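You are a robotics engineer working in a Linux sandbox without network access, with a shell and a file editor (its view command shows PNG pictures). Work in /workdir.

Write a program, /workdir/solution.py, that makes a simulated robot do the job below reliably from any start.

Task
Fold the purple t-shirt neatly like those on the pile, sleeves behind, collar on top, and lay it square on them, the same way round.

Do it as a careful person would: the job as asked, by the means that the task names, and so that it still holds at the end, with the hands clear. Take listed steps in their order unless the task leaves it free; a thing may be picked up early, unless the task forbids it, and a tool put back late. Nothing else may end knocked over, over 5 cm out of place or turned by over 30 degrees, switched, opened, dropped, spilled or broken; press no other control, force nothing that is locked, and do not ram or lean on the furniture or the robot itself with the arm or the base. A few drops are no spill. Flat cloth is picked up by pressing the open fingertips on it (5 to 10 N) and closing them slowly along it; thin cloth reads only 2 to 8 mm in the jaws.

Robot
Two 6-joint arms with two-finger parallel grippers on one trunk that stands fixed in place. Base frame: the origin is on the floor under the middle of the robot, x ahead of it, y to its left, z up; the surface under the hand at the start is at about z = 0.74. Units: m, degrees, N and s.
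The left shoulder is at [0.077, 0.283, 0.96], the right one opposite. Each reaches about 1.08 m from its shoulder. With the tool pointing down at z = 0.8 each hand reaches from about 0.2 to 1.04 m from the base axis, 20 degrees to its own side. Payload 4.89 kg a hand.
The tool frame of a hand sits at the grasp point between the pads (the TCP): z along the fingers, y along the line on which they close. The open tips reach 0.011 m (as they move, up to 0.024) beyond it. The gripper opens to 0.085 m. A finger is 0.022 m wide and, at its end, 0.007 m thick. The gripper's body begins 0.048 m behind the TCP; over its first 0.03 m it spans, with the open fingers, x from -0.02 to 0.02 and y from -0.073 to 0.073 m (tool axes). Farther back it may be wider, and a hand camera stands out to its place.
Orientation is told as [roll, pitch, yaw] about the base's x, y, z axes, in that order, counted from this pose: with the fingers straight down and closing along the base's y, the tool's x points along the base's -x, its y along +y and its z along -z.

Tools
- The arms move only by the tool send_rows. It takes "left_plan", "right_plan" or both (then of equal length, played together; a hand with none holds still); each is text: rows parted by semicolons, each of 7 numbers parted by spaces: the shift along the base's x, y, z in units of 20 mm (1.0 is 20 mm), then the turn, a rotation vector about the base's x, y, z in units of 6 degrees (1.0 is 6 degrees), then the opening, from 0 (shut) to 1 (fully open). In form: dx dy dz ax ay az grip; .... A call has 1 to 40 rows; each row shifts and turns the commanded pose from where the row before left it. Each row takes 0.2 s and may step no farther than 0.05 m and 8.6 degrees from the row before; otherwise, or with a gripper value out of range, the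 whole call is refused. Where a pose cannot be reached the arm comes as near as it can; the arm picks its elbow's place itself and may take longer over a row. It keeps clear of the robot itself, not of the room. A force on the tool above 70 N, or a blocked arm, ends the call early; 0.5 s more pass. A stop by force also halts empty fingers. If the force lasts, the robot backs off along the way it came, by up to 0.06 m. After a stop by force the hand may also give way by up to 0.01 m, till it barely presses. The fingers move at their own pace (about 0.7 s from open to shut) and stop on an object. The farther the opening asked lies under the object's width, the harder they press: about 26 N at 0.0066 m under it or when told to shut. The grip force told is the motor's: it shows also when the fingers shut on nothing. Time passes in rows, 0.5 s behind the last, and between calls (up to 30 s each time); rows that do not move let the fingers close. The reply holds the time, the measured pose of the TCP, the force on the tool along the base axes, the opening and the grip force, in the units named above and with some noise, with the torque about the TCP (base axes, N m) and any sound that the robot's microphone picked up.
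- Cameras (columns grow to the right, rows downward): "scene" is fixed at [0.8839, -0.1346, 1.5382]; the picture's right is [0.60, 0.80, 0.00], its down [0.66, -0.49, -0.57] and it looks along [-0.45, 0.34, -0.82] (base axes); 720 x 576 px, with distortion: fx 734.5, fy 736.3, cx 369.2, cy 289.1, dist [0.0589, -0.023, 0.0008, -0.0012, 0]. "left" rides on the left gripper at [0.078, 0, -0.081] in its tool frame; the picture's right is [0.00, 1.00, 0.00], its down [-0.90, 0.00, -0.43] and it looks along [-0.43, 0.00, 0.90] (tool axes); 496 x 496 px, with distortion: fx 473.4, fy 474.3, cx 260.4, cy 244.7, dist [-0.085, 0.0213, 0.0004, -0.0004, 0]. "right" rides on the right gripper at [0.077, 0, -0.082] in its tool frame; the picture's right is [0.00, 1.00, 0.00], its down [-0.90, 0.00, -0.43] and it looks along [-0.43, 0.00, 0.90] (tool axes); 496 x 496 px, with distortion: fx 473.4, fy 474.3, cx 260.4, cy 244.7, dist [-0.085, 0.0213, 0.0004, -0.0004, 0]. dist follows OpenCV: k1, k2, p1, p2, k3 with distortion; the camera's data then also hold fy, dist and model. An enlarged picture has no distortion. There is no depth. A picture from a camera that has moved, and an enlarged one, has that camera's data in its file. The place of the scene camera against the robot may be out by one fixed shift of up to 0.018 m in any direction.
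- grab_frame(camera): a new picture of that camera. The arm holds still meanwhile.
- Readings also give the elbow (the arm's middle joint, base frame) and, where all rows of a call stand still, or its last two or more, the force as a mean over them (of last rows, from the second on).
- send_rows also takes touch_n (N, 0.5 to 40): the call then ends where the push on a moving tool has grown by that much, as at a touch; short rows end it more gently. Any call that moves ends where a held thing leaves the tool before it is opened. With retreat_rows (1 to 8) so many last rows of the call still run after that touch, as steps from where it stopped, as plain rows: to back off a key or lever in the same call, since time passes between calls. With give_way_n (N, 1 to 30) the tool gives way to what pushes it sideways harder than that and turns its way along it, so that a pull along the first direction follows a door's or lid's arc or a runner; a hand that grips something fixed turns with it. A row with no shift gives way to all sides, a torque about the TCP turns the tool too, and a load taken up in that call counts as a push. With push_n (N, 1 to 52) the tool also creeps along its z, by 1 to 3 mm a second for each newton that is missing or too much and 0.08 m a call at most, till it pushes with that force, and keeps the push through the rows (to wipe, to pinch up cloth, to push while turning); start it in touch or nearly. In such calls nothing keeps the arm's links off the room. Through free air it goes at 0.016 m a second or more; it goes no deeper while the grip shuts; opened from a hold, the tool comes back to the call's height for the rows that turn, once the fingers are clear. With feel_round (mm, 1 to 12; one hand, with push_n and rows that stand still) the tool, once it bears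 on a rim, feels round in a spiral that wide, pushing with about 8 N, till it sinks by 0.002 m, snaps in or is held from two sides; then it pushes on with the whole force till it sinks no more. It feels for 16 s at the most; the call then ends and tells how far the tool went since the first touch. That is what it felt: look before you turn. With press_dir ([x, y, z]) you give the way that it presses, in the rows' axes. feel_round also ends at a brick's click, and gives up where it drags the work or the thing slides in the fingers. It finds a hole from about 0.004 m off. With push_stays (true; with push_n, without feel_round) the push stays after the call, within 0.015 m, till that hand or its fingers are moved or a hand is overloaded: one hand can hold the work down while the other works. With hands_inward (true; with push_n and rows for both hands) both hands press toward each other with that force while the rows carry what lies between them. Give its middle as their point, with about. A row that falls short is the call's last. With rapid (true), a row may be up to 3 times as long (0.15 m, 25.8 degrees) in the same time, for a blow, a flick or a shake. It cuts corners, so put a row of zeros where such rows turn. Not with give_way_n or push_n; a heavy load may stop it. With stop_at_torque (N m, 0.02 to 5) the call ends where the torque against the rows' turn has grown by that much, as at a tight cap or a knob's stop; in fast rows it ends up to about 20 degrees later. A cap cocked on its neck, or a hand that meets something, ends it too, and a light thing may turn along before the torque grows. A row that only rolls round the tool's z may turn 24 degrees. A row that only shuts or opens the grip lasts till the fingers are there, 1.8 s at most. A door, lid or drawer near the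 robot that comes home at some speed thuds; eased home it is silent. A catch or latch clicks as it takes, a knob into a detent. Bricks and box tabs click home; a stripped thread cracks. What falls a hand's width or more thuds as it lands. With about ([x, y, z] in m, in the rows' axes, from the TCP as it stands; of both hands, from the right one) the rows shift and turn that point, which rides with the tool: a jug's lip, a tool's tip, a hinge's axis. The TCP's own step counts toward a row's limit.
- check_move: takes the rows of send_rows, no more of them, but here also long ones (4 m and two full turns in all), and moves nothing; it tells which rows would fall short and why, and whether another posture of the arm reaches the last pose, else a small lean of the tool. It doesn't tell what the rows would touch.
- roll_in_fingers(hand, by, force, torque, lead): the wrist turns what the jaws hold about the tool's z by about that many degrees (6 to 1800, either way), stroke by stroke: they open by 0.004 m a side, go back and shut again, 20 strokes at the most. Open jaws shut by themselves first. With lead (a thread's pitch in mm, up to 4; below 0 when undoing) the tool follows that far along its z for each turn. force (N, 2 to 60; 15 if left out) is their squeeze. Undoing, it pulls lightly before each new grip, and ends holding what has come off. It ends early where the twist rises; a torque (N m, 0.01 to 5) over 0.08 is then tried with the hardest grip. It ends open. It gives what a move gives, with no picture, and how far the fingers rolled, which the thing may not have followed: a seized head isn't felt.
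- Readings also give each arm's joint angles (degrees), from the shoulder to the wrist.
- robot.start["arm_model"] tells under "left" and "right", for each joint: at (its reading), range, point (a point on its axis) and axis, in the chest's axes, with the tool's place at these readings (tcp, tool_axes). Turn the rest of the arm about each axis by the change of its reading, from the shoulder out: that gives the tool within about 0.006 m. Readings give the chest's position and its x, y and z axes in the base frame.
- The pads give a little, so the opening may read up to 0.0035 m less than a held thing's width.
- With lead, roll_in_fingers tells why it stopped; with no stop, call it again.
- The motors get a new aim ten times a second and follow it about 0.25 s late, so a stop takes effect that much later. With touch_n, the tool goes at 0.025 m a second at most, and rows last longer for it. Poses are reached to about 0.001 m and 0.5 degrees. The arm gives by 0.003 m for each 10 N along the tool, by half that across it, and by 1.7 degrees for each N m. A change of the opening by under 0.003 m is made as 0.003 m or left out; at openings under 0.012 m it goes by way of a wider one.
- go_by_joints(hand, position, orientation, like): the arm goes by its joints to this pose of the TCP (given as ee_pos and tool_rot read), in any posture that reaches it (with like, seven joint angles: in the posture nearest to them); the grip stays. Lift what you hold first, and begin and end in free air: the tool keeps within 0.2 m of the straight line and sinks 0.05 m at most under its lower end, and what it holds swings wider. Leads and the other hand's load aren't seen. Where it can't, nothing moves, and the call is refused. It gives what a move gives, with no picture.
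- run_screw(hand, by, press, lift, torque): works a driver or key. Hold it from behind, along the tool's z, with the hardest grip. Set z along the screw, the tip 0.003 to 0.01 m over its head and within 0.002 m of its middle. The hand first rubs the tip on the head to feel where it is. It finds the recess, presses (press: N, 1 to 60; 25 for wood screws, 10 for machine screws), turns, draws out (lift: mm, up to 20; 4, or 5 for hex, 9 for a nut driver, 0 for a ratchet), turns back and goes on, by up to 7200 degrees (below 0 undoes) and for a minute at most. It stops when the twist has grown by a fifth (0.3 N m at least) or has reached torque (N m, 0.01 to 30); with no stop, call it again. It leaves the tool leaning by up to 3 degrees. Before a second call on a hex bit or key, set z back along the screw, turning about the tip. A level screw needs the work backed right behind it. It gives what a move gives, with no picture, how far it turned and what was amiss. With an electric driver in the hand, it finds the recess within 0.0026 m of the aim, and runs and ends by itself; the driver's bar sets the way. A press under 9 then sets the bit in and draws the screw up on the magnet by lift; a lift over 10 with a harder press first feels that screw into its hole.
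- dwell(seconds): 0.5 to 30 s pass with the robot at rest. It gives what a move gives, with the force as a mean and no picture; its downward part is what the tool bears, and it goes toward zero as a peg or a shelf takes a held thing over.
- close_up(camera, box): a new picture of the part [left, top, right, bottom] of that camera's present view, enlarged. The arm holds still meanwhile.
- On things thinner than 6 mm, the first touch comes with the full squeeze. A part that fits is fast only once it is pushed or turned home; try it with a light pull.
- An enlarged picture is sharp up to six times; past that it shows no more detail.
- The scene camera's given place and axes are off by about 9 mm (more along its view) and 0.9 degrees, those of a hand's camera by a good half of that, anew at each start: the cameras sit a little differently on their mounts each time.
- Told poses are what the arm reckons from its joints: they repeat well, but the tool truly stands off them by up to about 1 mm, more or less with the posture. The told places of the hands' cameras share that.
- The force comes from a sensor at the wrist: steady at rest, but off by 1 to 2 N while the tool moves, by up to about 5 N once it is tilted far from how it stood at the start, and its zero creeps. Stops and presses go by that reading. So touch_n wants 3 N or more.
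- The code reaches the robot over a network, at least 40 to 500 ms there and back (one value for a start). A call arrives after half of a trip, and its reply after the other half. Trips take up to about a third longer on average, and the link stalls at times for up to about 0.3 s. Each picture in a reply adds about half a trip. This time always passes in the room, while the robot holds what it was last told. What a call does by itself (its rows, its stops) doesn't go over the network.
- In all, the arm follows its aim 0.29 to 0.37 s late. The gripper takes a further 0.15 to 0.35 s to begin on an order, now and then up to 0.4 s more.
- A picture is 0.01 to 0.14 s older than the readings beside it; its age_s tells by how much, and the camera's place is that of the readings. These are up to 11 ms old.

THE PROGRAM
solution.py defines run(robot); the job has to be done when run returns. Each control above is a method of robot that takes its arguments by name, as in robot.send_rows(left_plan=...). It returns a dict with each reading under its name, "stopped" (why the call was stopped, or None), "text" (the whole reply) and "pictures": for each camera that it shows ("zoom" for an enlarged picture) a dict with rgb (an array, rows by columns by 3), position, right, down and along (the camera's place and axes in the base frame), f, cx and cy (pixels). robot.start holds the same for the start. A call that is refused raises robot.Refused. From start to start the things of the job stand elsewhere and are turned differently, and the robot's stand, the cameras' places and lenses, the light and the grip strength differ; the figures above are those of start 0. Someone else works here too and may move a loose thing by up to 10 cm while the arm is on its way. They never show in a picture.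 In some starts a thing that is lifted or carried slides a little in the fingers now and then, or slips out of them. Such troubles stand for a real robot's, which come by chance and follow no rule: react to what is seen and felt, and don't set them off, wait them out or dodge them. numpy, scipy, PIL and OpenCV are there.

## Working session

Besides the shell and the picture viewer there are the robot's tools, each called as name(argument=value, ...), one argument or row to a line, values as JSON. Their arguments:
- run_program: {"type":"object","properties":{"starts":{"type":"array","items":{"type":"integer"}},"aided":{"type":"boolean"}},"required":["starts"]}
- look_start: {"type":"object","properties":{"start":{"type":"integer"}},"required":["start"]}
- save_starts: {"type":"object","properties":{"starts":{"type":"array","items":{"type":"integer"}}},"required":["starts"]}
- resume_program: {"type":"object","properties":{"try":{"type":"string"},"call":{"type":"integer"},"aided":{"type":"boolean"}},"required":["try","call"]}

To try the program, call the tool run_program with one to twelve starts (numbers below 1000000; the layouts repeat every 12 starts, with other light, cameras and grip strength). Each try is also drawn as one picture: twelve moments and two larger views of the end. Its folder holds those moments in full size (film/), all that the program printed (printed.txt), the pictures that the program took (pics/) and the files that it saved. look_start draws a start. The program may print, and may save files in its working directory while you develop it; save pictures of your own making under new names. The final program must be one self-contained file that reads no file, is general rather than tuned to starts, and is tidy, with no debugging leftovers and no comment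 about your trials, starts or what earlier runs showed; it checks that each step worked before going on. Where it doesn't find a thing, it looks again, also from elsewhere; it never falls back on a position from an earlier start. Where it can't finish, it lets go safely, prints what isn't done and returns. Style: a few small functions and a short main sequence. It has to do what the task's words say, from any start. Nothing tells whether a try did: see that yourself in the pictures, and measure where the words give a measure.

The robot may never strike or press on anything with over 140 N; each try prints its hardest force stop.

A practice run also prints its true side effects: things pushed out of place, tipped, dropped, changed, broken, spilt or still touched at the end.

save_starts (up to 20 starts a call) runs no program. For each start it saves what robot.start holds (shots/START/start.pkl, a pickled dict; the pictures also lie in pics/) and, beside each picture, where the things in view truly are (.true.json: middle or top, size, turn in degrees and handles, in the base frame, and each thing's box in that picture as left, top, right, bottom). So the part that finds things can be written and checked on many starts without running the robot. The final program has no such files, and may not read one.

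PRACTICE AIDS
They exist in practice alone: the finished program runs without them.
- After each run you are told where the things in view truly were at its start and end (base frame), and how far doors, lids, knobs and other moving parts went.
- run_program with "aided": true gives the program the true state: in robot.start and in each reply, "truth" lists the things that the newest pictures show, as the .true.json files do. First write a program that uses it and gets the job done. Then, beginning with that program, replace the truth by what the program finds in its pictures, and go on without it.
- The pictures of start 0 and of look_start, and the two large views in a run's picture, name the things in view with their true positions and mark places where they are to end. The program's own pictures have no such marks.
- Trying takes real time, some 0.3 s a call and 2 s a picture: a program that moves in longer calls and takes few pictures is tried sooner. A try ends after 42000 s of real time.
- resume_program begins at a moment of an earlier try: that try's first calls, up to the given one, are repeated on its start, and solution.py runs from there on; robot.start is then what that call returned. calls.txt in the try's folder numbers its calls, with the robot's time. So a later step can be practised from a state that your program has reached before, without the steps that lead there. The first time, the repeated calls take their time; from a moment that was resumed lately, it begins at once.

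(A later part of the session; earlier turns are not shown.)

run_program(
  starts=[180,181,182,183,184,185,186,187,188,189,190,191],
  aided=true,
)

```text
start 180: the program ran to its end; ended at 202 s after 84 calls; force stops 0; side effects: none; picture: runs/015_start180/film.png
truly, at the start (base frame, m): purple t-shirt middle [0.683, 0.095, 0.766], its own corners (two of the hem, then the upper outer ends) [[0.702, 0.094, 0.741], [0.652, 0.138, 0.741], [0.62, 0.166, 0.745], [0.768, 0.045, 0.741]], the middle of its top edge [0.647, 0.204, 0.741], 24% lying open; folded purple t-shirt middle [0.53, -0.288, 0.771], turned -84.0 degrees; folded purple t-shirt middle [0.542, -0.279, 0.75], turned -86.0 degrees
truly, at the end (base frame, m): purple t-shirt middle [0.566, 0.169, 0.748], its own corners (two of the hem, then the upper outer ends) [[0.581, -0.082, 0.752], [0.328, 0.087, 0.726], [0.463, 0.406, 0.741], [0.825, 0.168, 0.746]], the middle of its top edge [0.62, 0.263, 0.742], 77% lying open; folded purple t-shirt middle [0.53, -0.288, 0.771], turned -84.0 degrees; folded purple t-shirt middle [0.542, -0.279, 0.75], turned -86.0 degrees

start 181: the program ran to its end; ended at 145 s after 73 calls; force stops 0; side effects: none; picture: runs/015_start181/film.png
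truly, at the start (base frame, m): purple t-shirt middle [0.747, 0.122, 0.766], its own corners (two of the hem, then the upper outer ends) [[0.766, 0.124, 0.741], [0.711, 0.162, 0.741], [0.676, 0.185, 0.745], [0.838, 0.084, 0.741]], the middle of its top edge [0.698, 0.227, 0.741], 24% lying open; folded purple t-shirt middle [0.783, -0.168, 0.771], turned -57.0 degrees; folded purple t-shirt middle [0.788, -0.163, 0.75], turned -60.0 degrees
truly, at the end (base frame, m): purple t-shirt middle [0.719, 0.185, 0.747], its own corners (two of the hem, then the upper outer ends) [[0.943, 0.286, 0.746], [0.929, 0.138, 0.747], [0.65, 0.152, 0.764], [0.617, 0.391, 0.745]], the middle of its top edge [0.515, 0.158, 0.742], 70% lying open

start 182: the program ran to its end; ended at 229 s after 105 calls; force stops 0; side effects: none; picture: runs/015_start182/film.png
truly, at the start (base frame, m): purple t-shirt middle [0.566, -0.033, 0.766], its own corners (two of the hem, then the upper outer ends) [[0.582, -0.043, 0.741], [0.56, 0.02, 0.741], [0.545, 0.06, 0.745], [0.617, -0.117, 0.741]], the middle of its top edge [0.587, 0.08, 0.741], 24% lying open; folded purple t-shirt middle [0.516, -0.263, 0.771], turned -109.0 degrees; folded purple t-shirt middle [0.525, -0.26, 0.75], turned -112.0 degrees
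truly, at the end (base frame, m): purple t-shirt middle [0.507, -0.263, 0.796], its own corners (two of the hem, then the upper outer ends) [[0.626, -0.262, 0.792], [0.593, -0.332, 0.791], [0.476, -0.307, 0.802], [0.497, -0.274, 0.793]], the middle of its top edge [0.606, -0.312, 0.795], 29% lying open; folded purple t-shirt middle [0.516, -0.263, 0.771], turned -109.0 degrees; folded purple t-shirt middle [0.525, -0.26, 0.75], turned -112.0 degrees

start 183: the program ran to its end; ended at 237 s after 112 calls; force stops 0; side effects: none; picture: runs/015_start183/film.png
truly, at the start (base frame, m): purple t-shirt middle [0.67, 0.031, 0.766], its own corners (two of the hem, then the upper outer ends) [[0.686, 0.019, 0.741], [0.669, 0.084, 0.741], [0.658, 0.125, 0.745], [0.713, -0.058, 0.741]], the middle of its top edge [0.702, 0.141, 0.741], 24% lying open; folded purple t-shirt middle [0.626, -0.251, 0.771], turned -87.0 degrees; folded purple t-shirt middle [0.638, -0.245, 0.75], turned -89.0 degrees
truly, at the end (base frame, m): purple t-shirt middle [0.62, -0.257, 0.8], its own corners (two of the hem, then the upper outer ends) [[0.723, -0.2, 0.79], [0.702, -0.247, 0.791], [0.611, -0.325, 0.813], [0.632, -0.277, 0.79]], the middle of its top edge [0.712, -0.254, 0.795], 26% lying open; folded purple t-shirt middle [0.626, -0.251, 0.771], turned -87.0 degrees; folded purple t-shirt middle [0.638, -0.245, 0.75], turned -89.0 degrees

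start 184: the program ran to its end; ended at 145 s after 71 calls; force stops 0; side effects: none; picture: runs/015_start184/film.png
truly, at the start (base frame, m): purple t-shirt middle [0.604, 0.044, 0.766], its own corners (two of the hem, then the upper outer ends) [[0.623, 0.04, 0.741], [0.581, 0.092, 0.741], [0.554, 0.125, 0.745], [0.68, -0.019, 0.741]], the middle of its top edge [0.588, 0.158, 0.741], 24% lying open; folded purple t-shirt middle [0.567, -0.242, 0.771], turned -83.0 degrees; folded purple t-shirt middle [0.579, -0.233, 0.75], turned -86.0 degrees; peg bowl middle [0.895, -0.55, 0.766], turned 90.0 degrees
truly, at the end (base frame, m): purple t-shirt middle [0.615, 0.144, 0.747], its own corners (two of the hem, then the upper outer ends) [[0.842, 0.233, 0.748], [0.83, 0.097, 0.752], [0.5, 0.089, 0.753], [0.517, 0.345, 0.746]], the middle of its top edge [0.415, 0.113, 0.742], 69% lying open
^^^^^^^^^^^^^^^^^^^^^^^^^^^^^^^^^^^^^^^^^^^^^^^^^^^^^^^^^^^^^^^^^^^^^^^^^^^^^^^^^^^^^^^^^^
               for hand in HANDS})
               ^^^^^^^^^^^^^^^^^^^
  File "solution.py", line 129, in move
    raise Mishap("a hand fell short of its goal")
<run_path>.Mishap: a hand fell short of its goal

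start 185: the program ran to its end; ended at 215 s after 107 calls; force stops 0; side effects: none; picture: runs/015_start185/film.png
truly, at the start (base frame, m): purple t-shirt middle [0.587, -0.306, 0.766], its own corners (two of the hem, then the upper outer ends) [[0.606, -0.307, 0.741], [0.559, -0.26, 0.741], [0.528, -0.231, 0.745], [0.67, -0.36, 0.741]], the middle of its top edge [0.558, -0.194, 0.741], 24% lying open; folded purple t-shirt middle [0.512, -0.6, 0.771], turned -100.0 degrees; folded purple t-shirt middle [0.522, -0.602, 0.75], turned -103.0 degrees
truly, at the end (base frame, m): purple t-shirt middle [0.499, -0.611, 0.803], its own corners (two of the hem, then the upper outer ends) [[0.539, -0.541, 0.791], [0.603, -0.621, 0.798], [0.499, -0.635, 0.804], [0.484, -0.571, 0.807]], the middle of its top edge [0.606, -0.603, 0.79], 23% lying open; folded purple t-shirt middle [0.512, -0.6, 0.771], turned -100.0 degrees; folded purple t-shirt middle [0.522, -0.602, 0.75], turned -103.0 degrees

start 186: the program ran to its end; ended at 196 s after 107 calls; force stops 0; side effects: none; picture: runs/015_start186/film.png
truly, at the start (base frame, m): purple t-shirt middle [0.657, 0.128, 0.766], its own corners (two of the hem, then the upper outer ends) [[0.672, 0.116, 0.741], [0.659, 0.182, 0.741], [0.651, 0.223, 0.745], [0.695, 0.037, 0.741]], the middle of its top edge [0.696, 0.237, 0.741], 24% lying open; folded purple t-shirt middle [0.566, -0.235, 0.771], turned -103.0 degrees; folded purple t-shirt middle [0.576, -0.235, 0.75], turned -106.0 degrees
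truly, at the end (base frame, m): purple t-shirt middle [0.547, -0.245, 0.801], its own corners (two of the hem, then the upper outer ends) [[0.647, -0.199, 0.8], [0.646, -0.273, 0.788], [0.577, -0.27, 0.799], [0.514, -0.211, 0.791]], the middle of its top edge [0.592, -0.277, 0.811], 25% lying open; folded purple t-shirt middle [0.566, -0.235, 0.771], turned -103.0 degrees; folded purple t-shirt middle [0.576, -0.235, 0.75], turned -106.0 degrees

start 187: the program ran to its end; ended at 188 s after 86 calls; force stops 0; side effects: none; picture: runs/015_start187/film.png
truly, at the start (base frame, m): purple t-shirt middle [0.681, 0.133, 0.766], its own corners (two of the hem, then the upper outer ends) [[0.699, 0.13, 0.741], [0.656, 0.181, 0.741], [0.629, 0.213, 0.745], [0.758, 0.072, 0.741]], the middle of its top edge [0.661, 0.247, 0.741], 24% lying open; folded purple t-shirt middle [0.59, -0.363, 0.771], turned -66.0 degrees; folded purple t-shirt middle [0.597, -0.357, 0.75], turned -69.0 degrees
truly, at the end (base frame, m): purple t-shirt middle [0.61, 0.172, 0.746], its own corners (two of the hem, then the upper outer ends) [[0.369, 0.133, 0.735], [0.606, -0.067, 0.749], [0.866, 0.117, 0.741], [0.488, 0.329, 0.745]], the middle of its top edge [0.619, 0.132, 0.746], 68% lying open; folded purple t-shirt middle [0.59, -0.363, 0.771], turned -66.0 degrees; folded purple t-shirt middle [0.597, -0.357, 0.75], turned -69.0 degrees

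start 188: the program ran to its end; ended at 163 s after 82 calls; force stops 1, the hardest at 96 N; side effects: none; picture: runs/015_start188/film.png
truly, at the start (base frame, m): purple t-shirt middle [0.484, -0.038, 0.766], its own corners (two of the hem, then the upper outer ends) [[0.5, -0.048, 0.741], [0.478, 0.015, 0.741], [0.463, 0.054, 0.745], [0.535, -0.123, 0.741]], the middle of its top edge [0.505, 0.075, 0.741], 24% lying open; folded purple t-shirt middle [0.384, -0.368, 0.771], turned -114.0 degrees; folded purple t-shirt middle [0.393, -0.363, 0.75], turned -116.0 degrees
truly, at the end (base frame, m): purple t-shirt middle [0.614, 0.022, 0.748], its own corners (two of the hem, then the upper outer ends) [[0.833, 0.069, 0.748], [0.832, 0.025, 0.75], [0.549, -0.028, 0.761], [0.523, -0.027, 0.773]], the middle of its top edge [0.414, 0.004, 0.742], 52% lying open; folded purple t-shirt middle [0.384, -0.368, 0.771], turned -114.0 degrees; folded purple t-shirt middle [0.393, -0.363, 0.75], turned -116.0 degrees

start 189: the program ran to its end; ended at 227 s after 107 calls; force stops 0; side effects: none; picture: runs/015_start189/film.png
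truly, at the start (base frame, m): purple t-shirt middle [0.675, 0.068, 0.766], its own corners (two of the hem, then the upper outer ends) [[0.692, 0.06, 0.741], [0.663, 0.12, 0.741], [0.645, 0.158, 0.745], [0.734, -0.011, 0.741]], the middle of its top edge [0.685, 0.183, 0.741], 24% lying open; folded purple t-shirt middle [0.576, -0.186, 0.771], turned -56.0 degrees; folded purple t-shirt middle [0.58, -0.18, 0.75], turned -58.0 degrees
truly, at the end (base frame, m): purple t-shirt middle [0.585, -0.173, 0.796], its own corners (two of the hem, then the upper outer ends) [[0.64, -0.113, 0.79], [0.669, -0.145, 0.792], [0.587, -0.223, 0.79], [0.561, -0.116, 0.792]], the middle of its top edge [0.67, -0.112, 0.776], 27% lying open; folded purple t-shirt middle [0.576, -0.186, 0.771], turned -56.0 degrees; folded purple t-shirt middle [0.58, -0.18, 0.75], turned -58.0 degrees

start 190: the program ran to its end; ended at 223 s after 107 calls; force stops 0; side effects: none; picture: runs/015_start190/film.png
truly, at the start (base frame, m): purple t-shirt middle [0.593, 0.093, 0.766], its own corners (two of the hem, then the upper outer ends) [[0.611, 0.087, 0.741], [0.574, 0.143, 0.741], [0.551, 0.178, 0.745], [0.662, 0.023, 0.741]], the middle of its top edge [0.587, 0.208, 0.741], 24% lying open; folded purple t-shirt middle [0.507, -0.298, 0.771], turned -87.0 degrees; folded purple t-shirt middle [0.518, -0.292, 0.75], turned -90.0 degrees
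truly, at the end (base frame, m): purple t-shirt middle [0.503, -0.299, 0.797], its own corners (two of the hem, then the upper outer ends) [[0.6, -0.282, 0.788], [0.578, -0.325, 0.797], [0.509, -0.349, 0.797], [0.545, -0.313, 0.802]], the middle of its top edge [0.613, -0.273, 0.801], 26% lying open; folded purple t-shirt middle [0.507, -0.298, 0.771], turned -87.0 degrees; folded purple t-shirt middle [0.518, -0.292, 0.75], turned -90.0 degrees

start 191: the program ran to its end; ended at 208 s after 107 calls; force stops 0; side effects: none; picture: runs/015_start191/film.png
truly, at the start (base frame, m): purple t-shirt middle [0.638, -0.04, 0.766], its own corners (two of the hem, then the upper outer ends) [[0.657, -0.04, 0.741], [0.606, 0.003, 0.741], [0.574, 0.03, 0.745], [0.724, -0.088, 0.741]], the middle of its top edge [0.6, 0.069, 0.741], 24% lying open; folded purple t-shirt middle [0.618, -0.321, 0.771], turned -80.0 degrees; folded purple t-shirt middle [0.629, -0.309, 0.75], turned -83.0 degrees
truly, at the end (base frame, m): purple t-shirt middle [0.615, -0.32, 0.797], its own corners (two of the hem, then the upper outer ends) [[0.713, -0.254, 0.789], [0.674, -0.317, 0.791], [0.631, -0.38, 0.809], [0.599, -0.302, 0.786]], the middle of its top edge [0.706, -0.303, 0.811], 26% lying open; folded purple t-shirt middle [0.618, -0.321, 0.771], turned -80.0 degrees; folded purple t-shirt middle [0.629, -0.309, 0.75], turned -83.0 degrees
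```

```bash
cd /workdir; for s in 180 181 182 183 184 185 186 187 188 189 190 191; do echo "== $s"; grep '^##' runs/015_start$s/log.txt | cut -c1-170 | grep -v "## side\|## stack\|## hem\|## over\|## laid\|## done"; done; cat dev/show.py
```

```text
== 180
## table Pile(frame=Frame(origin=([ 0.525, -0.287]), axis=([0.995, 0.099])), length=(0.212), width=(0.177)) 0.774 0.352 0.592 [0.827 0.081 ]
## spread 0 None None False
## spread 1 None None False
## spread 2 [0.234 0.586 0.889] -36 False
## spread 3 [0.232 0.766 1.103] -49 False
## mishap the shirt did not come to lie flat
== 181
## table Pile(frame=Frame(origin=([ 0.780, -0.169]), axis=([0.847, 0.531])), length=(0.210), width=(0.177)) 0.775 0.449 0.653 [0.924 0.168 ]
## spread 0 None None False
## spread 1 [0.269 0.798 1.216] 80 False
## spread 2 [0.265 0.895 1.213] 178 False
## mishap a hand fell short of its goal
== 182
## table Pile(frame=Frame(origin=([ 0.513, -0.259]), axis=([ 0.939, -0.342])), length=(0.212), width=(0.177)) 0.775 0.300 0.543 [0.82 0.133]
## spread 0 None None False
## spread 1 [0.26 0.693 1.037] 91 False
## spread 2 [0.303 0.852 1.263] 177 False
## measure [ 0.424 0.182 0.989 -174.235] [0.202 0.01 ]
## measure [ 0.216 0.193 0.958 -175.235] [0.095 0.006]
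## final (([-0.042, 0.005]), (0.035)) [-0.104 -0.102] [0.117 0.1 ]
== 183
## table Pile(frame=Frame(origin=([ 0.623, -0.250]), axis=([0.998, 0.052])), length=(0.211), width=(0.178)) 0.772 0.402 0.544 [0.877 0.112 ]
## spread 0 None None False
## spread 1 [0.277 0.777 1.26 ] 82 False
## spread 2 [0.295 0.917 1.314] -180 False
## measure [ 0.431 0.184 0.992 -170.45 ] [0.208 0.014]
## missed ['right']
## measure [ 0.205 0.188 0.984 -171.45 ] [0.09 0.009]
## final (([-0.045, -0.005]), (0.034)) [-0.104 -0.104] [0.131 0.098]
== 184
## table Pile(frame=Frame(origin=([ 0.564, -0.239]), axis=([0.993, 0.117])), length=(0.212), width=(0.178)) 0.774 0.302 0.544 [0.82 0.125]
## spread 0 None None False
## spread 1 [0.305 0.74 1.208] 78 False
## spread 2 [0.309 0.93 1.411] 178 False
## mishap a hand fell short of its goal
== 185
## table Pile(frame=Frame(origin=([ 0.507, -0.596]), axis=([ 0.986, -0.165])), length=(0.211), width=(0.178)) 0.774 0.301 0.242 [0.82 0.002]
## spread 0 None None False
## spread 1 [0.265 0.623 0.925] 83 False
## spread 2 [0.294 0.923 1.384] -178 False
## measure [ 4.210e-01 1.670e-01 1.002e+00 -1.692e+02] [0.203 0.004]
## measure [ 2.130e-01 1.670e-01 9.910e-01 -1.722e+02] [0.096 0.002]
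## final (([-0.023, -0.014]), (0.059)) [-0.104 -0.119] [0.119 0.091]
== 186
## table Pile(frame=Frame(origin=([ 0.564, -0.233 ]), axis=([ 0.972, -0.231])), length=(0.212), width=(0.177)) 0.774 0.349 0.638 [0.824 0.15 ]
## spread 0 None None False
## spread 1 [0.257 0.742 1.126] 87 False
## spread 2 [0.293 0.934 1.34 ] 178 False
## measure [ 4.250e-01 1.670e-01 1.002e+00 -1.768e+02] [0.204 0.007]
## measure [2.170e-01 1.710e-01 9.980e-01 1.766e+02] [0.096 0.003]
## final False [-0.109 -0.113] [0.11 0.089]
== 187
## table Pile(frame=Frame(origin=([ 0.586, -0.365]), axis=([0.921, 0.389])), length=(0.212), width=(0.179)) 0.773 0.400 0.594 [0.875 0.04 ]
## spread 0 None None False
## spread 1 [0.207 0.673 0.885] -51 False
## spread 2 None None False
## spread 3 [0.309 0.597 1.097] 51 False
## mishap the shirt did not come to lie flat
== 188
## table Pile(frame=Frame(origin=([ 0.381 , -0.367]), axis=([ 0.917, -0.398])), length=(0.212), width=(0.178)) 0.774 0.197 0.544 [0.82 0.04]
## spread 0 None None False
## spread 1 [0.297 0.714 1.157] 84 False
## spread 2 [0.315 0.944 1.425] -178 False
## measure [ 0.422 0.182 1. -173.483] [0.202 0.005]
## mishap stopped in row 4 (right hand): the force on the tool passed its limit at 96 N (the readings are from after the stop); the commanded pose is now the measured one
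== 189
## table Pile(frame=Frame(origin=([ 0.572, -0.185]), axis=([0.829, 0.557])), length=(0.213), width=(0.179)) 0.774 0.350 0.638 [0.825 0.214 ]
## spread 0 None None False
## spread 1 [0.267 0.765 1.169] 76 False
## spread 2 [0.313 0.915 1.396] -179 False
## measure [ 0.423 0.183 0.992 -169.996] [0.204 0.022]
## measure [ 0.217 0.184 0.987 -177.496] [0.097 0.011]
## final (([0.009, 0.011]), (0.058)) [-0.104 -0.096] [0.131 0.112]
== 190
## table Pile(frame=Frame(origin=([ 0.503, -0.294]), axis=([0.998, 0.060])), length=(0.211), width=(0.177)) 0.775 0.304 0.592 [0.82 0.071]
## spread 0 None None False
## spread 1 [0.295 0.657 1.047] 87 False
## spread 2 [0.313 0.908 1.378] 179 False
## measure [ 0.419 0.179 0.961 -175.301] [ 0.202 -0.003]
## measure [ 0.223 0.182 0.951 -177.801] [ 0.101 -0.007]
## final (([-0.026, 0.018]), (0.04)) [-0.103 -0.092] [0.121 0.096]
== 191
## table Pile(frame=Frame(origin=([ 0.613, -0.318]), axis=([0.984, 0.172])), length=(0.212), width=(0.178)) 0.773 0.352 0.493 [0.827 0.04 ]
## spread 0 None None False
## spread 1 [0.275 0.772 1.19 ] 85 False
## spread 2 [0.282 0.916 1.311] 180 False
## measure [ 0.427 0.185 0.979 -176.214] [0.204 0.008]
## measure [ 0.221 0.188 0.986 -176.714] [0.098 0.005]
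## final (([-0.02 , 0.008]), (0.037)) [-0.104 -0.094] [0.126 0.108]
"""show.py RUN stages(comma) starts(comma or all) size scale [cols]: top views (robot's view, far = up) of the first survey picture(s) per stage"""
exec(open('/workdir/dev/t_vis.py').read())
import re
run,stages,starts,size,scale=sys.argv[1],sys.argv[2].split(','),sys.argv[3],int(sys.argv[4]),float(sys.argv[5])
dirs=sorted(glob.glob(f'/workdir/runs/{run}_start*'),key=lambda d:int(d.split('start')[-1]))
if starts!='all': dirs=[d for d in dirs if d.split('start')[-1] in starts.split(',')]
ims=[]
for d in dirs:
    for st in stages:
        if st=='flat': st=sorted(re.sub(r'.*v\d+_(.*)_\w+\.png',r'\1',f) for f in glob.glob(d+'/v*_spread?_*.png'))[-1]
        fs=sorted(glob.glob(d+f'/v???_{st}_left.png')+glob.glob(d+f'/v???_{st}_right.png'))
        if not fs:
            if len(stages)>1: ims.append(np.zeros((size,size,3),np.uint8))
            continue
        P=[load(f[:-4]) for f in fs]; v=mosaic(P[:1] if st.startswith('done') else P[:2],0.795 if st.startswith('done') else 0.748)
        T=[t for t in (P[0].get('truth') or []) if t['name']=='purple t-shirt'] if not isinstance(P[0].get('truth'),np.ndarray) else []
        B=blobs(solid(v.purple),0.008)
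        c=P[0]['position'][:2]+P[0]['along'][:2]*(P[0]['position'][2]-0.74)/-P[0]['along'][2]
        sh=min(B,key=lambda b:np.linalg.norm(points_of(b).mean(0)-c))
        im=np.uint8(np.clip(np.float32(v.rgb)*(125/np.median(v.rgb[sh].mean(1))),0,255))
        im=crop(im,sh,size)[::-1,::-1].copy()
        cv2.putText(im,d.split('start')[-1]+' '+st,(4,int(16/scale)),0,0.5/scale,(255,0,0),max(1,int(1.5/scale)))
        ims.append(im)
sheet(ims,int(sys.argv[6]) if len(sys.argv)>6 else len(stages),scale)
```

```bash
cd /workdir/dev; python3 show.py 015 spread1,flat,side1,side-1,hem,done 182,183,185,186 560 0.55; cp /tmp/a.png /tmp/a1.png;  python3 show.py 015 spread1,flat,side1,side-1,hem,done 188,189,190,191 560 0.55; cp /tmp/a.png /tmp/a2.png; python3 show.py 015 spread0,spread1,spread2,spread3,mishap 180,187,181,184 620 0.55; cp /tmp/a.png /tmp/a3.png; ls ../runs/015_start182
```

```text
calls.txt
film
film.png
log.txt
pics
printed.txt
solution.py
v002_init_left.json
v002_init_left.png
v004_init_right.json
v004_init_right.png
v006_init_left.json
v006_init_left.png
v008_init_left.json
v008_init_left.png
v010_init_left.json
v010_init_left.png
v012_init_left.json
v012_init_left.png
v014_init_left.json
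v014_init_left.png
v016_init_right.json
v016_init_right.png
v018_init_right.json
v018_init_right.png
v020_init_right.json
v020_init_right.png
v022_init_right.json
v022_init_right.png
v024_init_right.json
v024_init_right.png
v026_init_right.json
v026_init_right.png
v028_init_right.json
v028_init_right.png
v030_init_right.json
v030_init_right.png
v032_init_left.json
v032_init_left.png
v034_init_right.json
v034_init_right.png
v036_table_left.json
v036_table_left.png
v046_spread0_left.json
v046_spread0_left.png
v048_spread0_left.json
v048_spread0_left.png
v058_spread1_left.json
v058_spread1_left.png
v066_side1_left.json
v066_side1_left.png
v074_side-1_left.json
v074_side-1_left.png
v082_hem_left.json
v082_hem_left.png
v084_hem_right.json
v084_hem_right.png
v089_over_left.json
v089_over_left.png
v090_over_right.json
v090_over_right.png
v092_laid_left.json
v092_laid_left.png
v093_laid_right.json
v093_laid_right.png
v097_done_right.json
v097_done_right.png
v099_done_right.json
v099_done_right.png
v101_done_right.json
v101_done_right.png
v103_done_right.json
v103_done_right.png
v105_done_right.json
v105_done_right.png
```

View /tmp/a1.png

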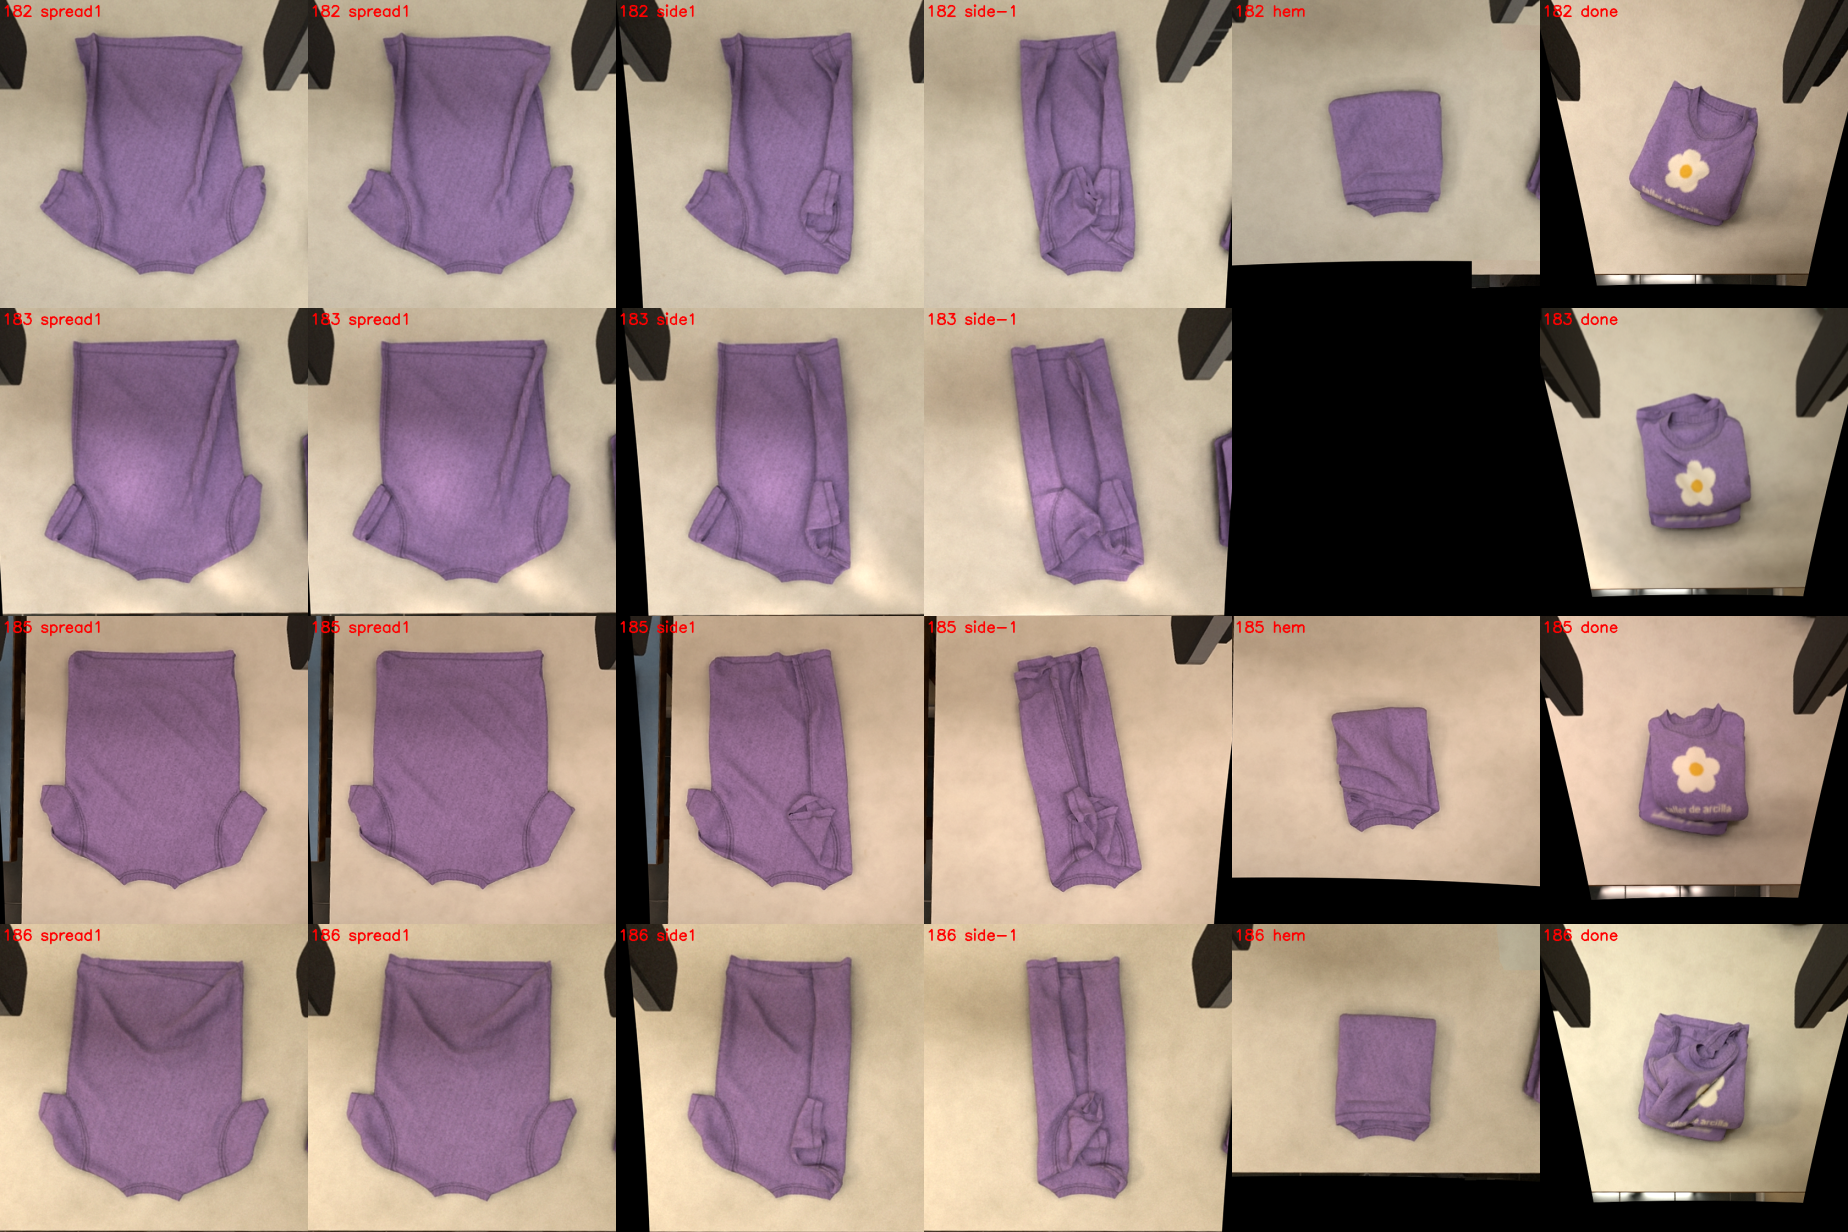

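View /tmp/a2.png

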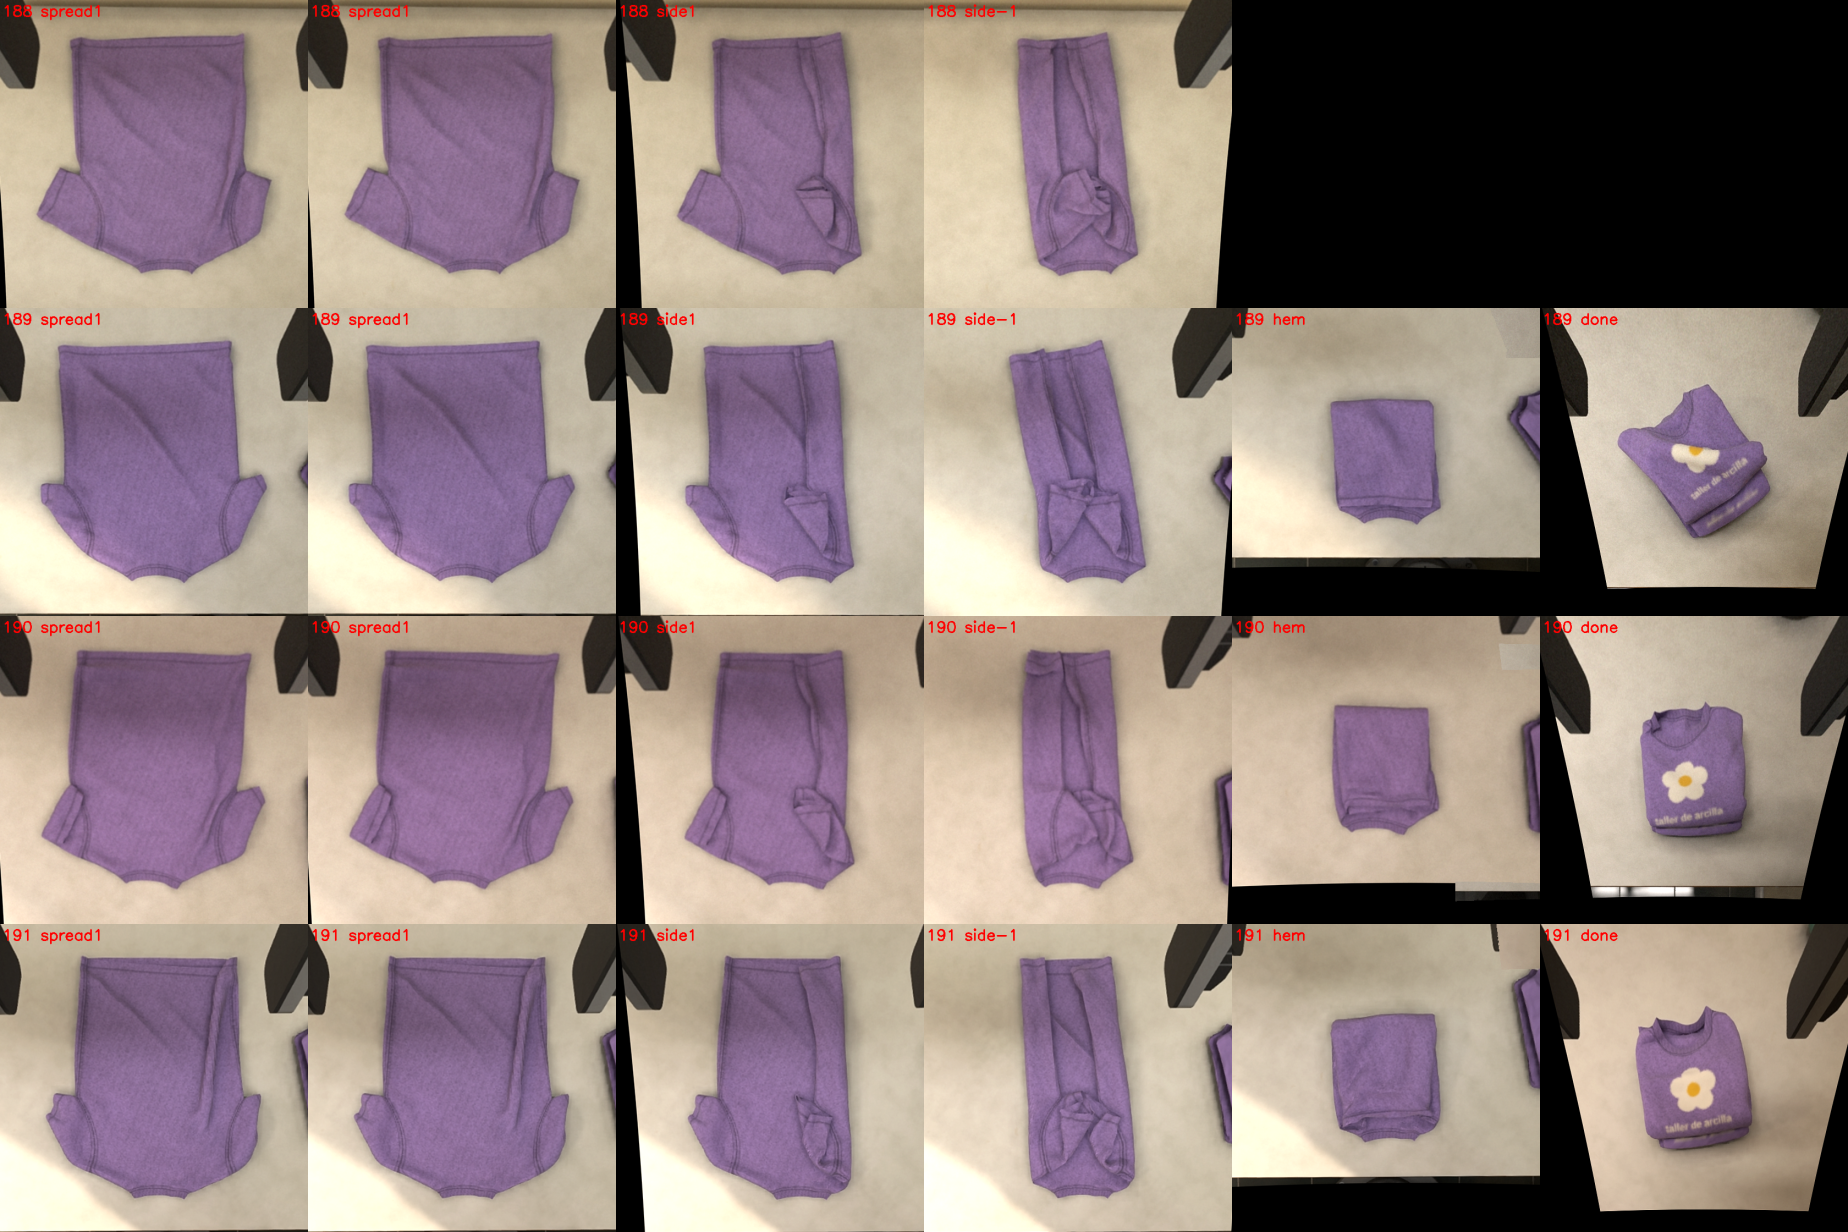

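View /tmp/a3.png

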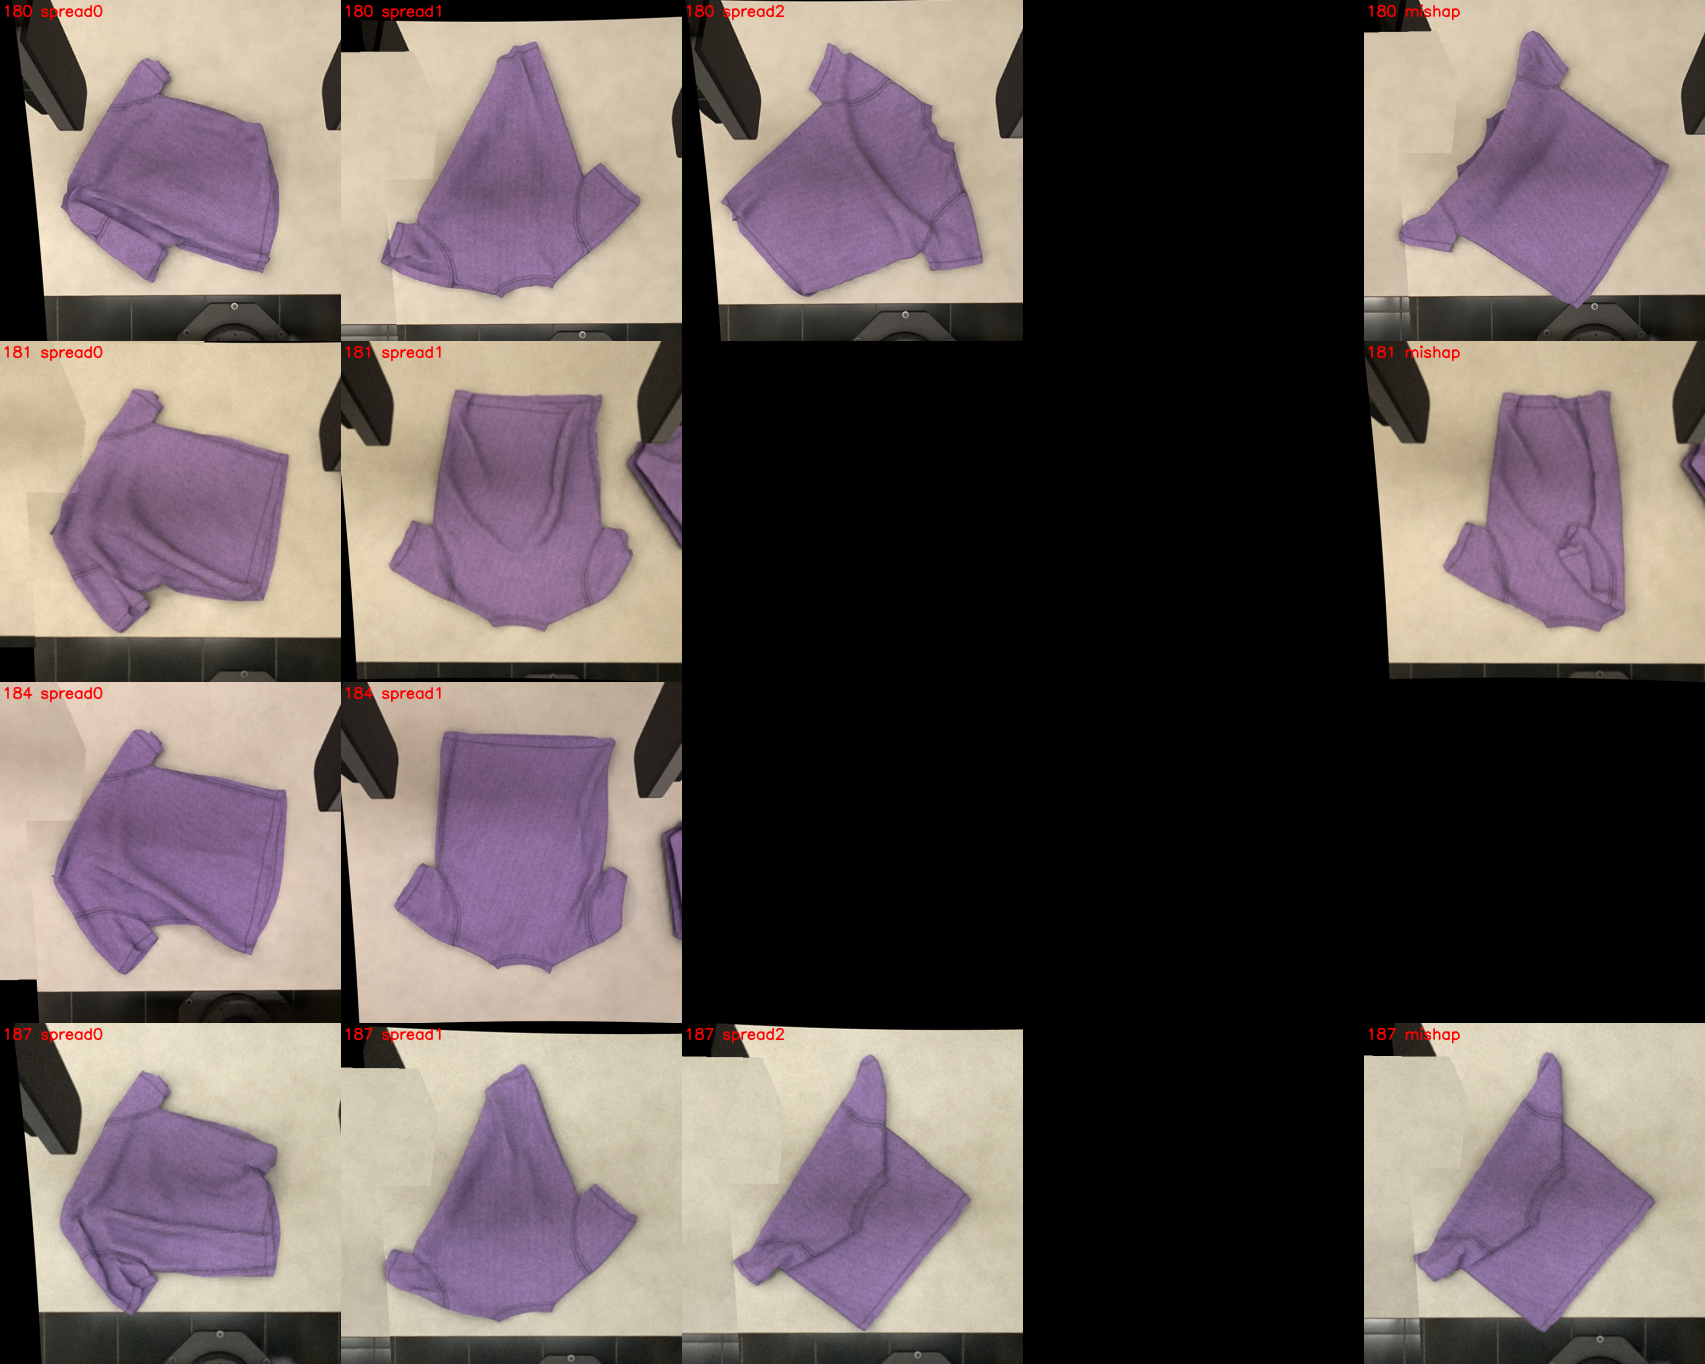

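```bash
cd /workdir; for s in 181 184 188; do echo "== $s"; tail -14 runs/015_start$s/log.txt | cut -c1-330; done; echo; tail -8 runs/015_start184/calls.txt | cut -c1-600
```

```text
== 181
[62 send4 t=117.6 real=1056] l: [0.916, 0.012, 0.772] [0, -10, 0] F=[-0.5, -0.2, 0.7] w=0.0375 r: [0.65, -0.044, 0.771] [0, 0, 0] F=[0.1, 0.5, 0.1] w=0.0385 
[63 send13 t=121.1 real=1164] l: [0.917, 0.026, 0.768] [0, -10, 0] F=[-0.4, -1.7, 7.4] w=0.002 r: [0.65, -0.03, 0.768] [0, 0, 0] F=[0.3, -1.3, 6.5] w=0.0027 
[64 send10 t=124.0 real=1246] l: [0.915, 0.125, 0.773] [-25, -10, 2] F=[-0.9, 0.6, -0.2] w=0.002 r: [0.649, 0.168, 0.774] [-25, 0, 0] F=[0.0, -0.5, -0.4] w=0.0027 
[65 send6 t=126.0 real=1287] l: [0.915, 0.166, 0.813] [-25, -10, 2] F=[-1.2, 0.7, -1.0] w=0.0253 r: [0.647, 0.206, 0.814] [-19, -5, 1] F=[0.3, -0.6, -0.8] w=0.026 
[66 send3 t=127.4 real=1290] l: [0.915, 0.166, 0.932] [-25, -10, 2] F=[-1.2, 0.8, -1.3] w=0.0253 r: [0.645, 0.205, 0.934] [-16, -8, 1] F=[0.5, -0.5, -1.3] w=0.026 
[67 send16 t=131.4 real=1297] l: [0.661, 0.171, 1.24] [-1, 14, 0] F=[-1.0, -1.1, -0.4] w=0.0853 r: [0.419, -0.419, 1.154] [0, 0, 0] F=[0.3, 0.2, -0.3] w=0.0853 
[68 v068_side1_left] {'own_corners': [[0.943, 0.286, 0.746], [0.929, 0.138, 0.747], [0.65, 0.152, 0.764], [0.617, 0.391, 0.745]], 'neck': [0.515, 0.158, 0.742], 'lies_open': 0.7}
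## side -1 {'left': ([0.021, 0.133]), 'right': ([0.303, 0.234])} {'left': ([0.915, 0.212]), 'right': ([0.633, 0.122])} Frame(origin=([0.937, 0.158]), axis=([-0.999, -0.001]))
[69 send19 t=136.3 real=1308] l: [0.859, 0.262, 0.996] [0, 4, 0] F=[-0.7, -0.5, 0.5] w=0.0473 r: [0.578, 0.218, 0.975] [1, -24, 8] F=[-0.1, 0.5, 0.1] w=0.0475 
## mishap a hand fell short of its goal
[70 send3 t=138.0 real=1312] l: [0.859, 0.262, 1.01] [0, 4, 0] F=[0.1, -0.3, 0.4] w=0.0425 r: [0.578, 0.218, 1.023] [1, -24, 8] F=[0.4, 0.3, -0.4] w=0.0425 
[71 send15 t=141.8 real=1321] l: [0.42, 0.42, 1.154] [0, 0, 0] F=[-0.4, -0.3, -0.2] w=0.0853 r: [0.42, -0.419, 1.154] [0, 0, 0] F=[-0.1, 0.5, -0.3] w=0.0853 
[72 send8 t=145.1 real=1326] l: [0.666, 0.205, 1.24] [0, 15, 0] F=[0.2, -0.5, -0.1] w=0.0853 r: [0.421, -0.42, 1.154] [0, 0, 0] F=[-0.1, -0.1, -0.4] w=0.0853 
[73 v073_mishap_left] {'own_corners': [[0.943, 0.286, 0.746], [0.929, 0.138, 0.747], [0.65, 0.152, 0.764], [0.617, 0.391, 0.745]], 'neck': [0.515, 0.158, 0.742], 'lies_open': 0.7}
== 184
  File "solution.py", line 871, in run
    _run(Spy(robot))
    ~~~~^^^^^^^^^^^^
  File "solution.py", line 826, in run
    put_down(arms, table)
    ~~~~~~~~^^^^^^^^^^^^^
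  File "solution.py", line 602, in put_down
    arms.move({hand: [gripping(raised(arms.at(hand), max(0, z - arms.at(hand)[2])), 0 if hand in held else 0.5) for z in (0, 1.0)]
    ~~~~~~~~~^^^^^^^^^^^^^^^^^^^^^^^^^^^^^^^^^^^^^^^^^^^^^^^^^^^^^^^^^^^^^^^^^^^^^^^^^^^^^^^^^^^^^^^^^^^^^^^^^^^^^^^^^^^^^^^^^^^^^
               for hand in HANDS})
               ^^^^^^^^^^^^^^^^^^^
  File "solution.py", line 129, in move
    raise Mishap("a hand fell short of its goal")
<run_path>.Mishap: a hand fell short of its goal
== 188
[72 send10 t=141.1 real=1358] l: [0.819, 0.096, 0.776] [0, 0, 4] F=[-0.1, 0.9, 0.8] w=0.0028 r: [0.539, 0.008, 0.777] [0, 0, 4] F=[-0.3, 0.4, 2.1] w=0.002 
[73 send6 t=143.2 real=1406] l: [0.821, 0.055, 0.815] [0, 0, 4] F=[0.0, 0.3, -0.4] w=0.026 r: [0.542, -0.033, 0.816] [0, 0, 4] F=[-0.5, 0.1, -0.3] w=0.0252 
[74 send3 t=145.3 real=1411] l: [0.821, 0.055, 0.935] [0, 0, 4] F=[-0.1, -0.1, 0.2] w=0.0256 r: [0.542, -0.032, 0.935] [0, 0, 4] F=[-0.9, 0.2, -0.1] w=0.0252 
[75 send11 t=148.2 real=1416] l: [0.574, 0.084, 1.241] [0, 16, 0] F=[0.0, 0.9, 0.8] w=0.0848 r: [0.42, -0.42, 1.154] [0, 0, 0] F=[-0.9, -0.1, -0.2] w=0.0853 
[76 v076_side-1_left] {'own_corners': [[0.833, 0.069, 0.748], [0.832, 0.025, 0.75], [0.549, -0.028, 0.761], [0.523, -0.027, 0.773]], 'neck': [0.414, 0.004, 0.742], 'lies_open': 0.52}
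## measure [ 0.422 0.182 1. -173.483] [0.202 0.005]
## hem 0.427 -0.010 0.004 {'left': ([0.462, 0.076]), 'right': ([ 0.470, -0.059])} Frame(origin=([0.837, 0.036]), axis=([-0.998, -0.061]))
[77 send14 t=152.0 real=1425] l: [0.831, 0.116, 0.925] [0, 0, -87] F=[-0.2, 0.6, 0.0] w=0.0379 r: [0.837, -0.022, 0.928] [-3, -1, 92] F=[-17.5, -11.4, 1.5] w=0.0379 
[78 send4 t=153.2 real=1428] l: [0.832, 0.113, 0.866] [0, 0, -86] F=[0.0, -0.4, 2.7] w=0.0379 r: [0.842, -0.017, 0.921] [-8, -2, 90] F=[-1.5, 0.4, 2.3] w=0.0379 stopped in row 4 (right hand): the force on the tool passed its limit at 96 N (the readings are from after the stop); the commanded pose is now the measured one
## mishap stopped in row 4 (right hand): the force on the tool passed its limit at 96 N (the readings are from after the stop); the commanded pose is now the measured one
[79 send5 t=155.3 real=1431] l: [0.831, 0.115, 1.02] [0, 0, -86] F=[0.1, 0.3, -0.1] w=0.0428 r: [0.841, -0.018, 1.022] [-6, -2, 91] F=[-9.5, -0.7, -4.4] w=0.0424 
[80 send14 t=159.7 real=1440] l: [0.421, 0.42, 1.155] [0, 0, 0] F=[0.3, 0.1, 0.3] w=0.0853 r: [0.424, -0.422, 1.158] [0, 0, 0] F=[-0.7, 0.3, -0.1] w=0.0853 
[81 send10 t=163.2 real=1446] l: [0.576, 0.026, 1.242] [0, 16, 0] F=[0.0, 0.8, 1.3] w=0.0853 r: [0.419, -0.419, 1.154] [0, 0, 0] F=[-1.0, 0.4, 0.0] w=0.0853 
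[82 v082_mishap_left] {'own_corners': [[0.833, 0.069, 0.748], [0.832, 0.025, 0.75], [0.549, -0.028, 0.761], [0.523, -0.027, 0.773]], 'neck': [0.414, 0.004, 0.742], 'lies_open': 0.52}

64 127.6 s send_rows
65 129.6 s send_rows
66 131.1 s send_rows
67 135.0 s send_rows
68 135.3 s grab_frame
69 140.7 s send_rows
70 142.0 s send_rows
71 144.4 s send_rows
```

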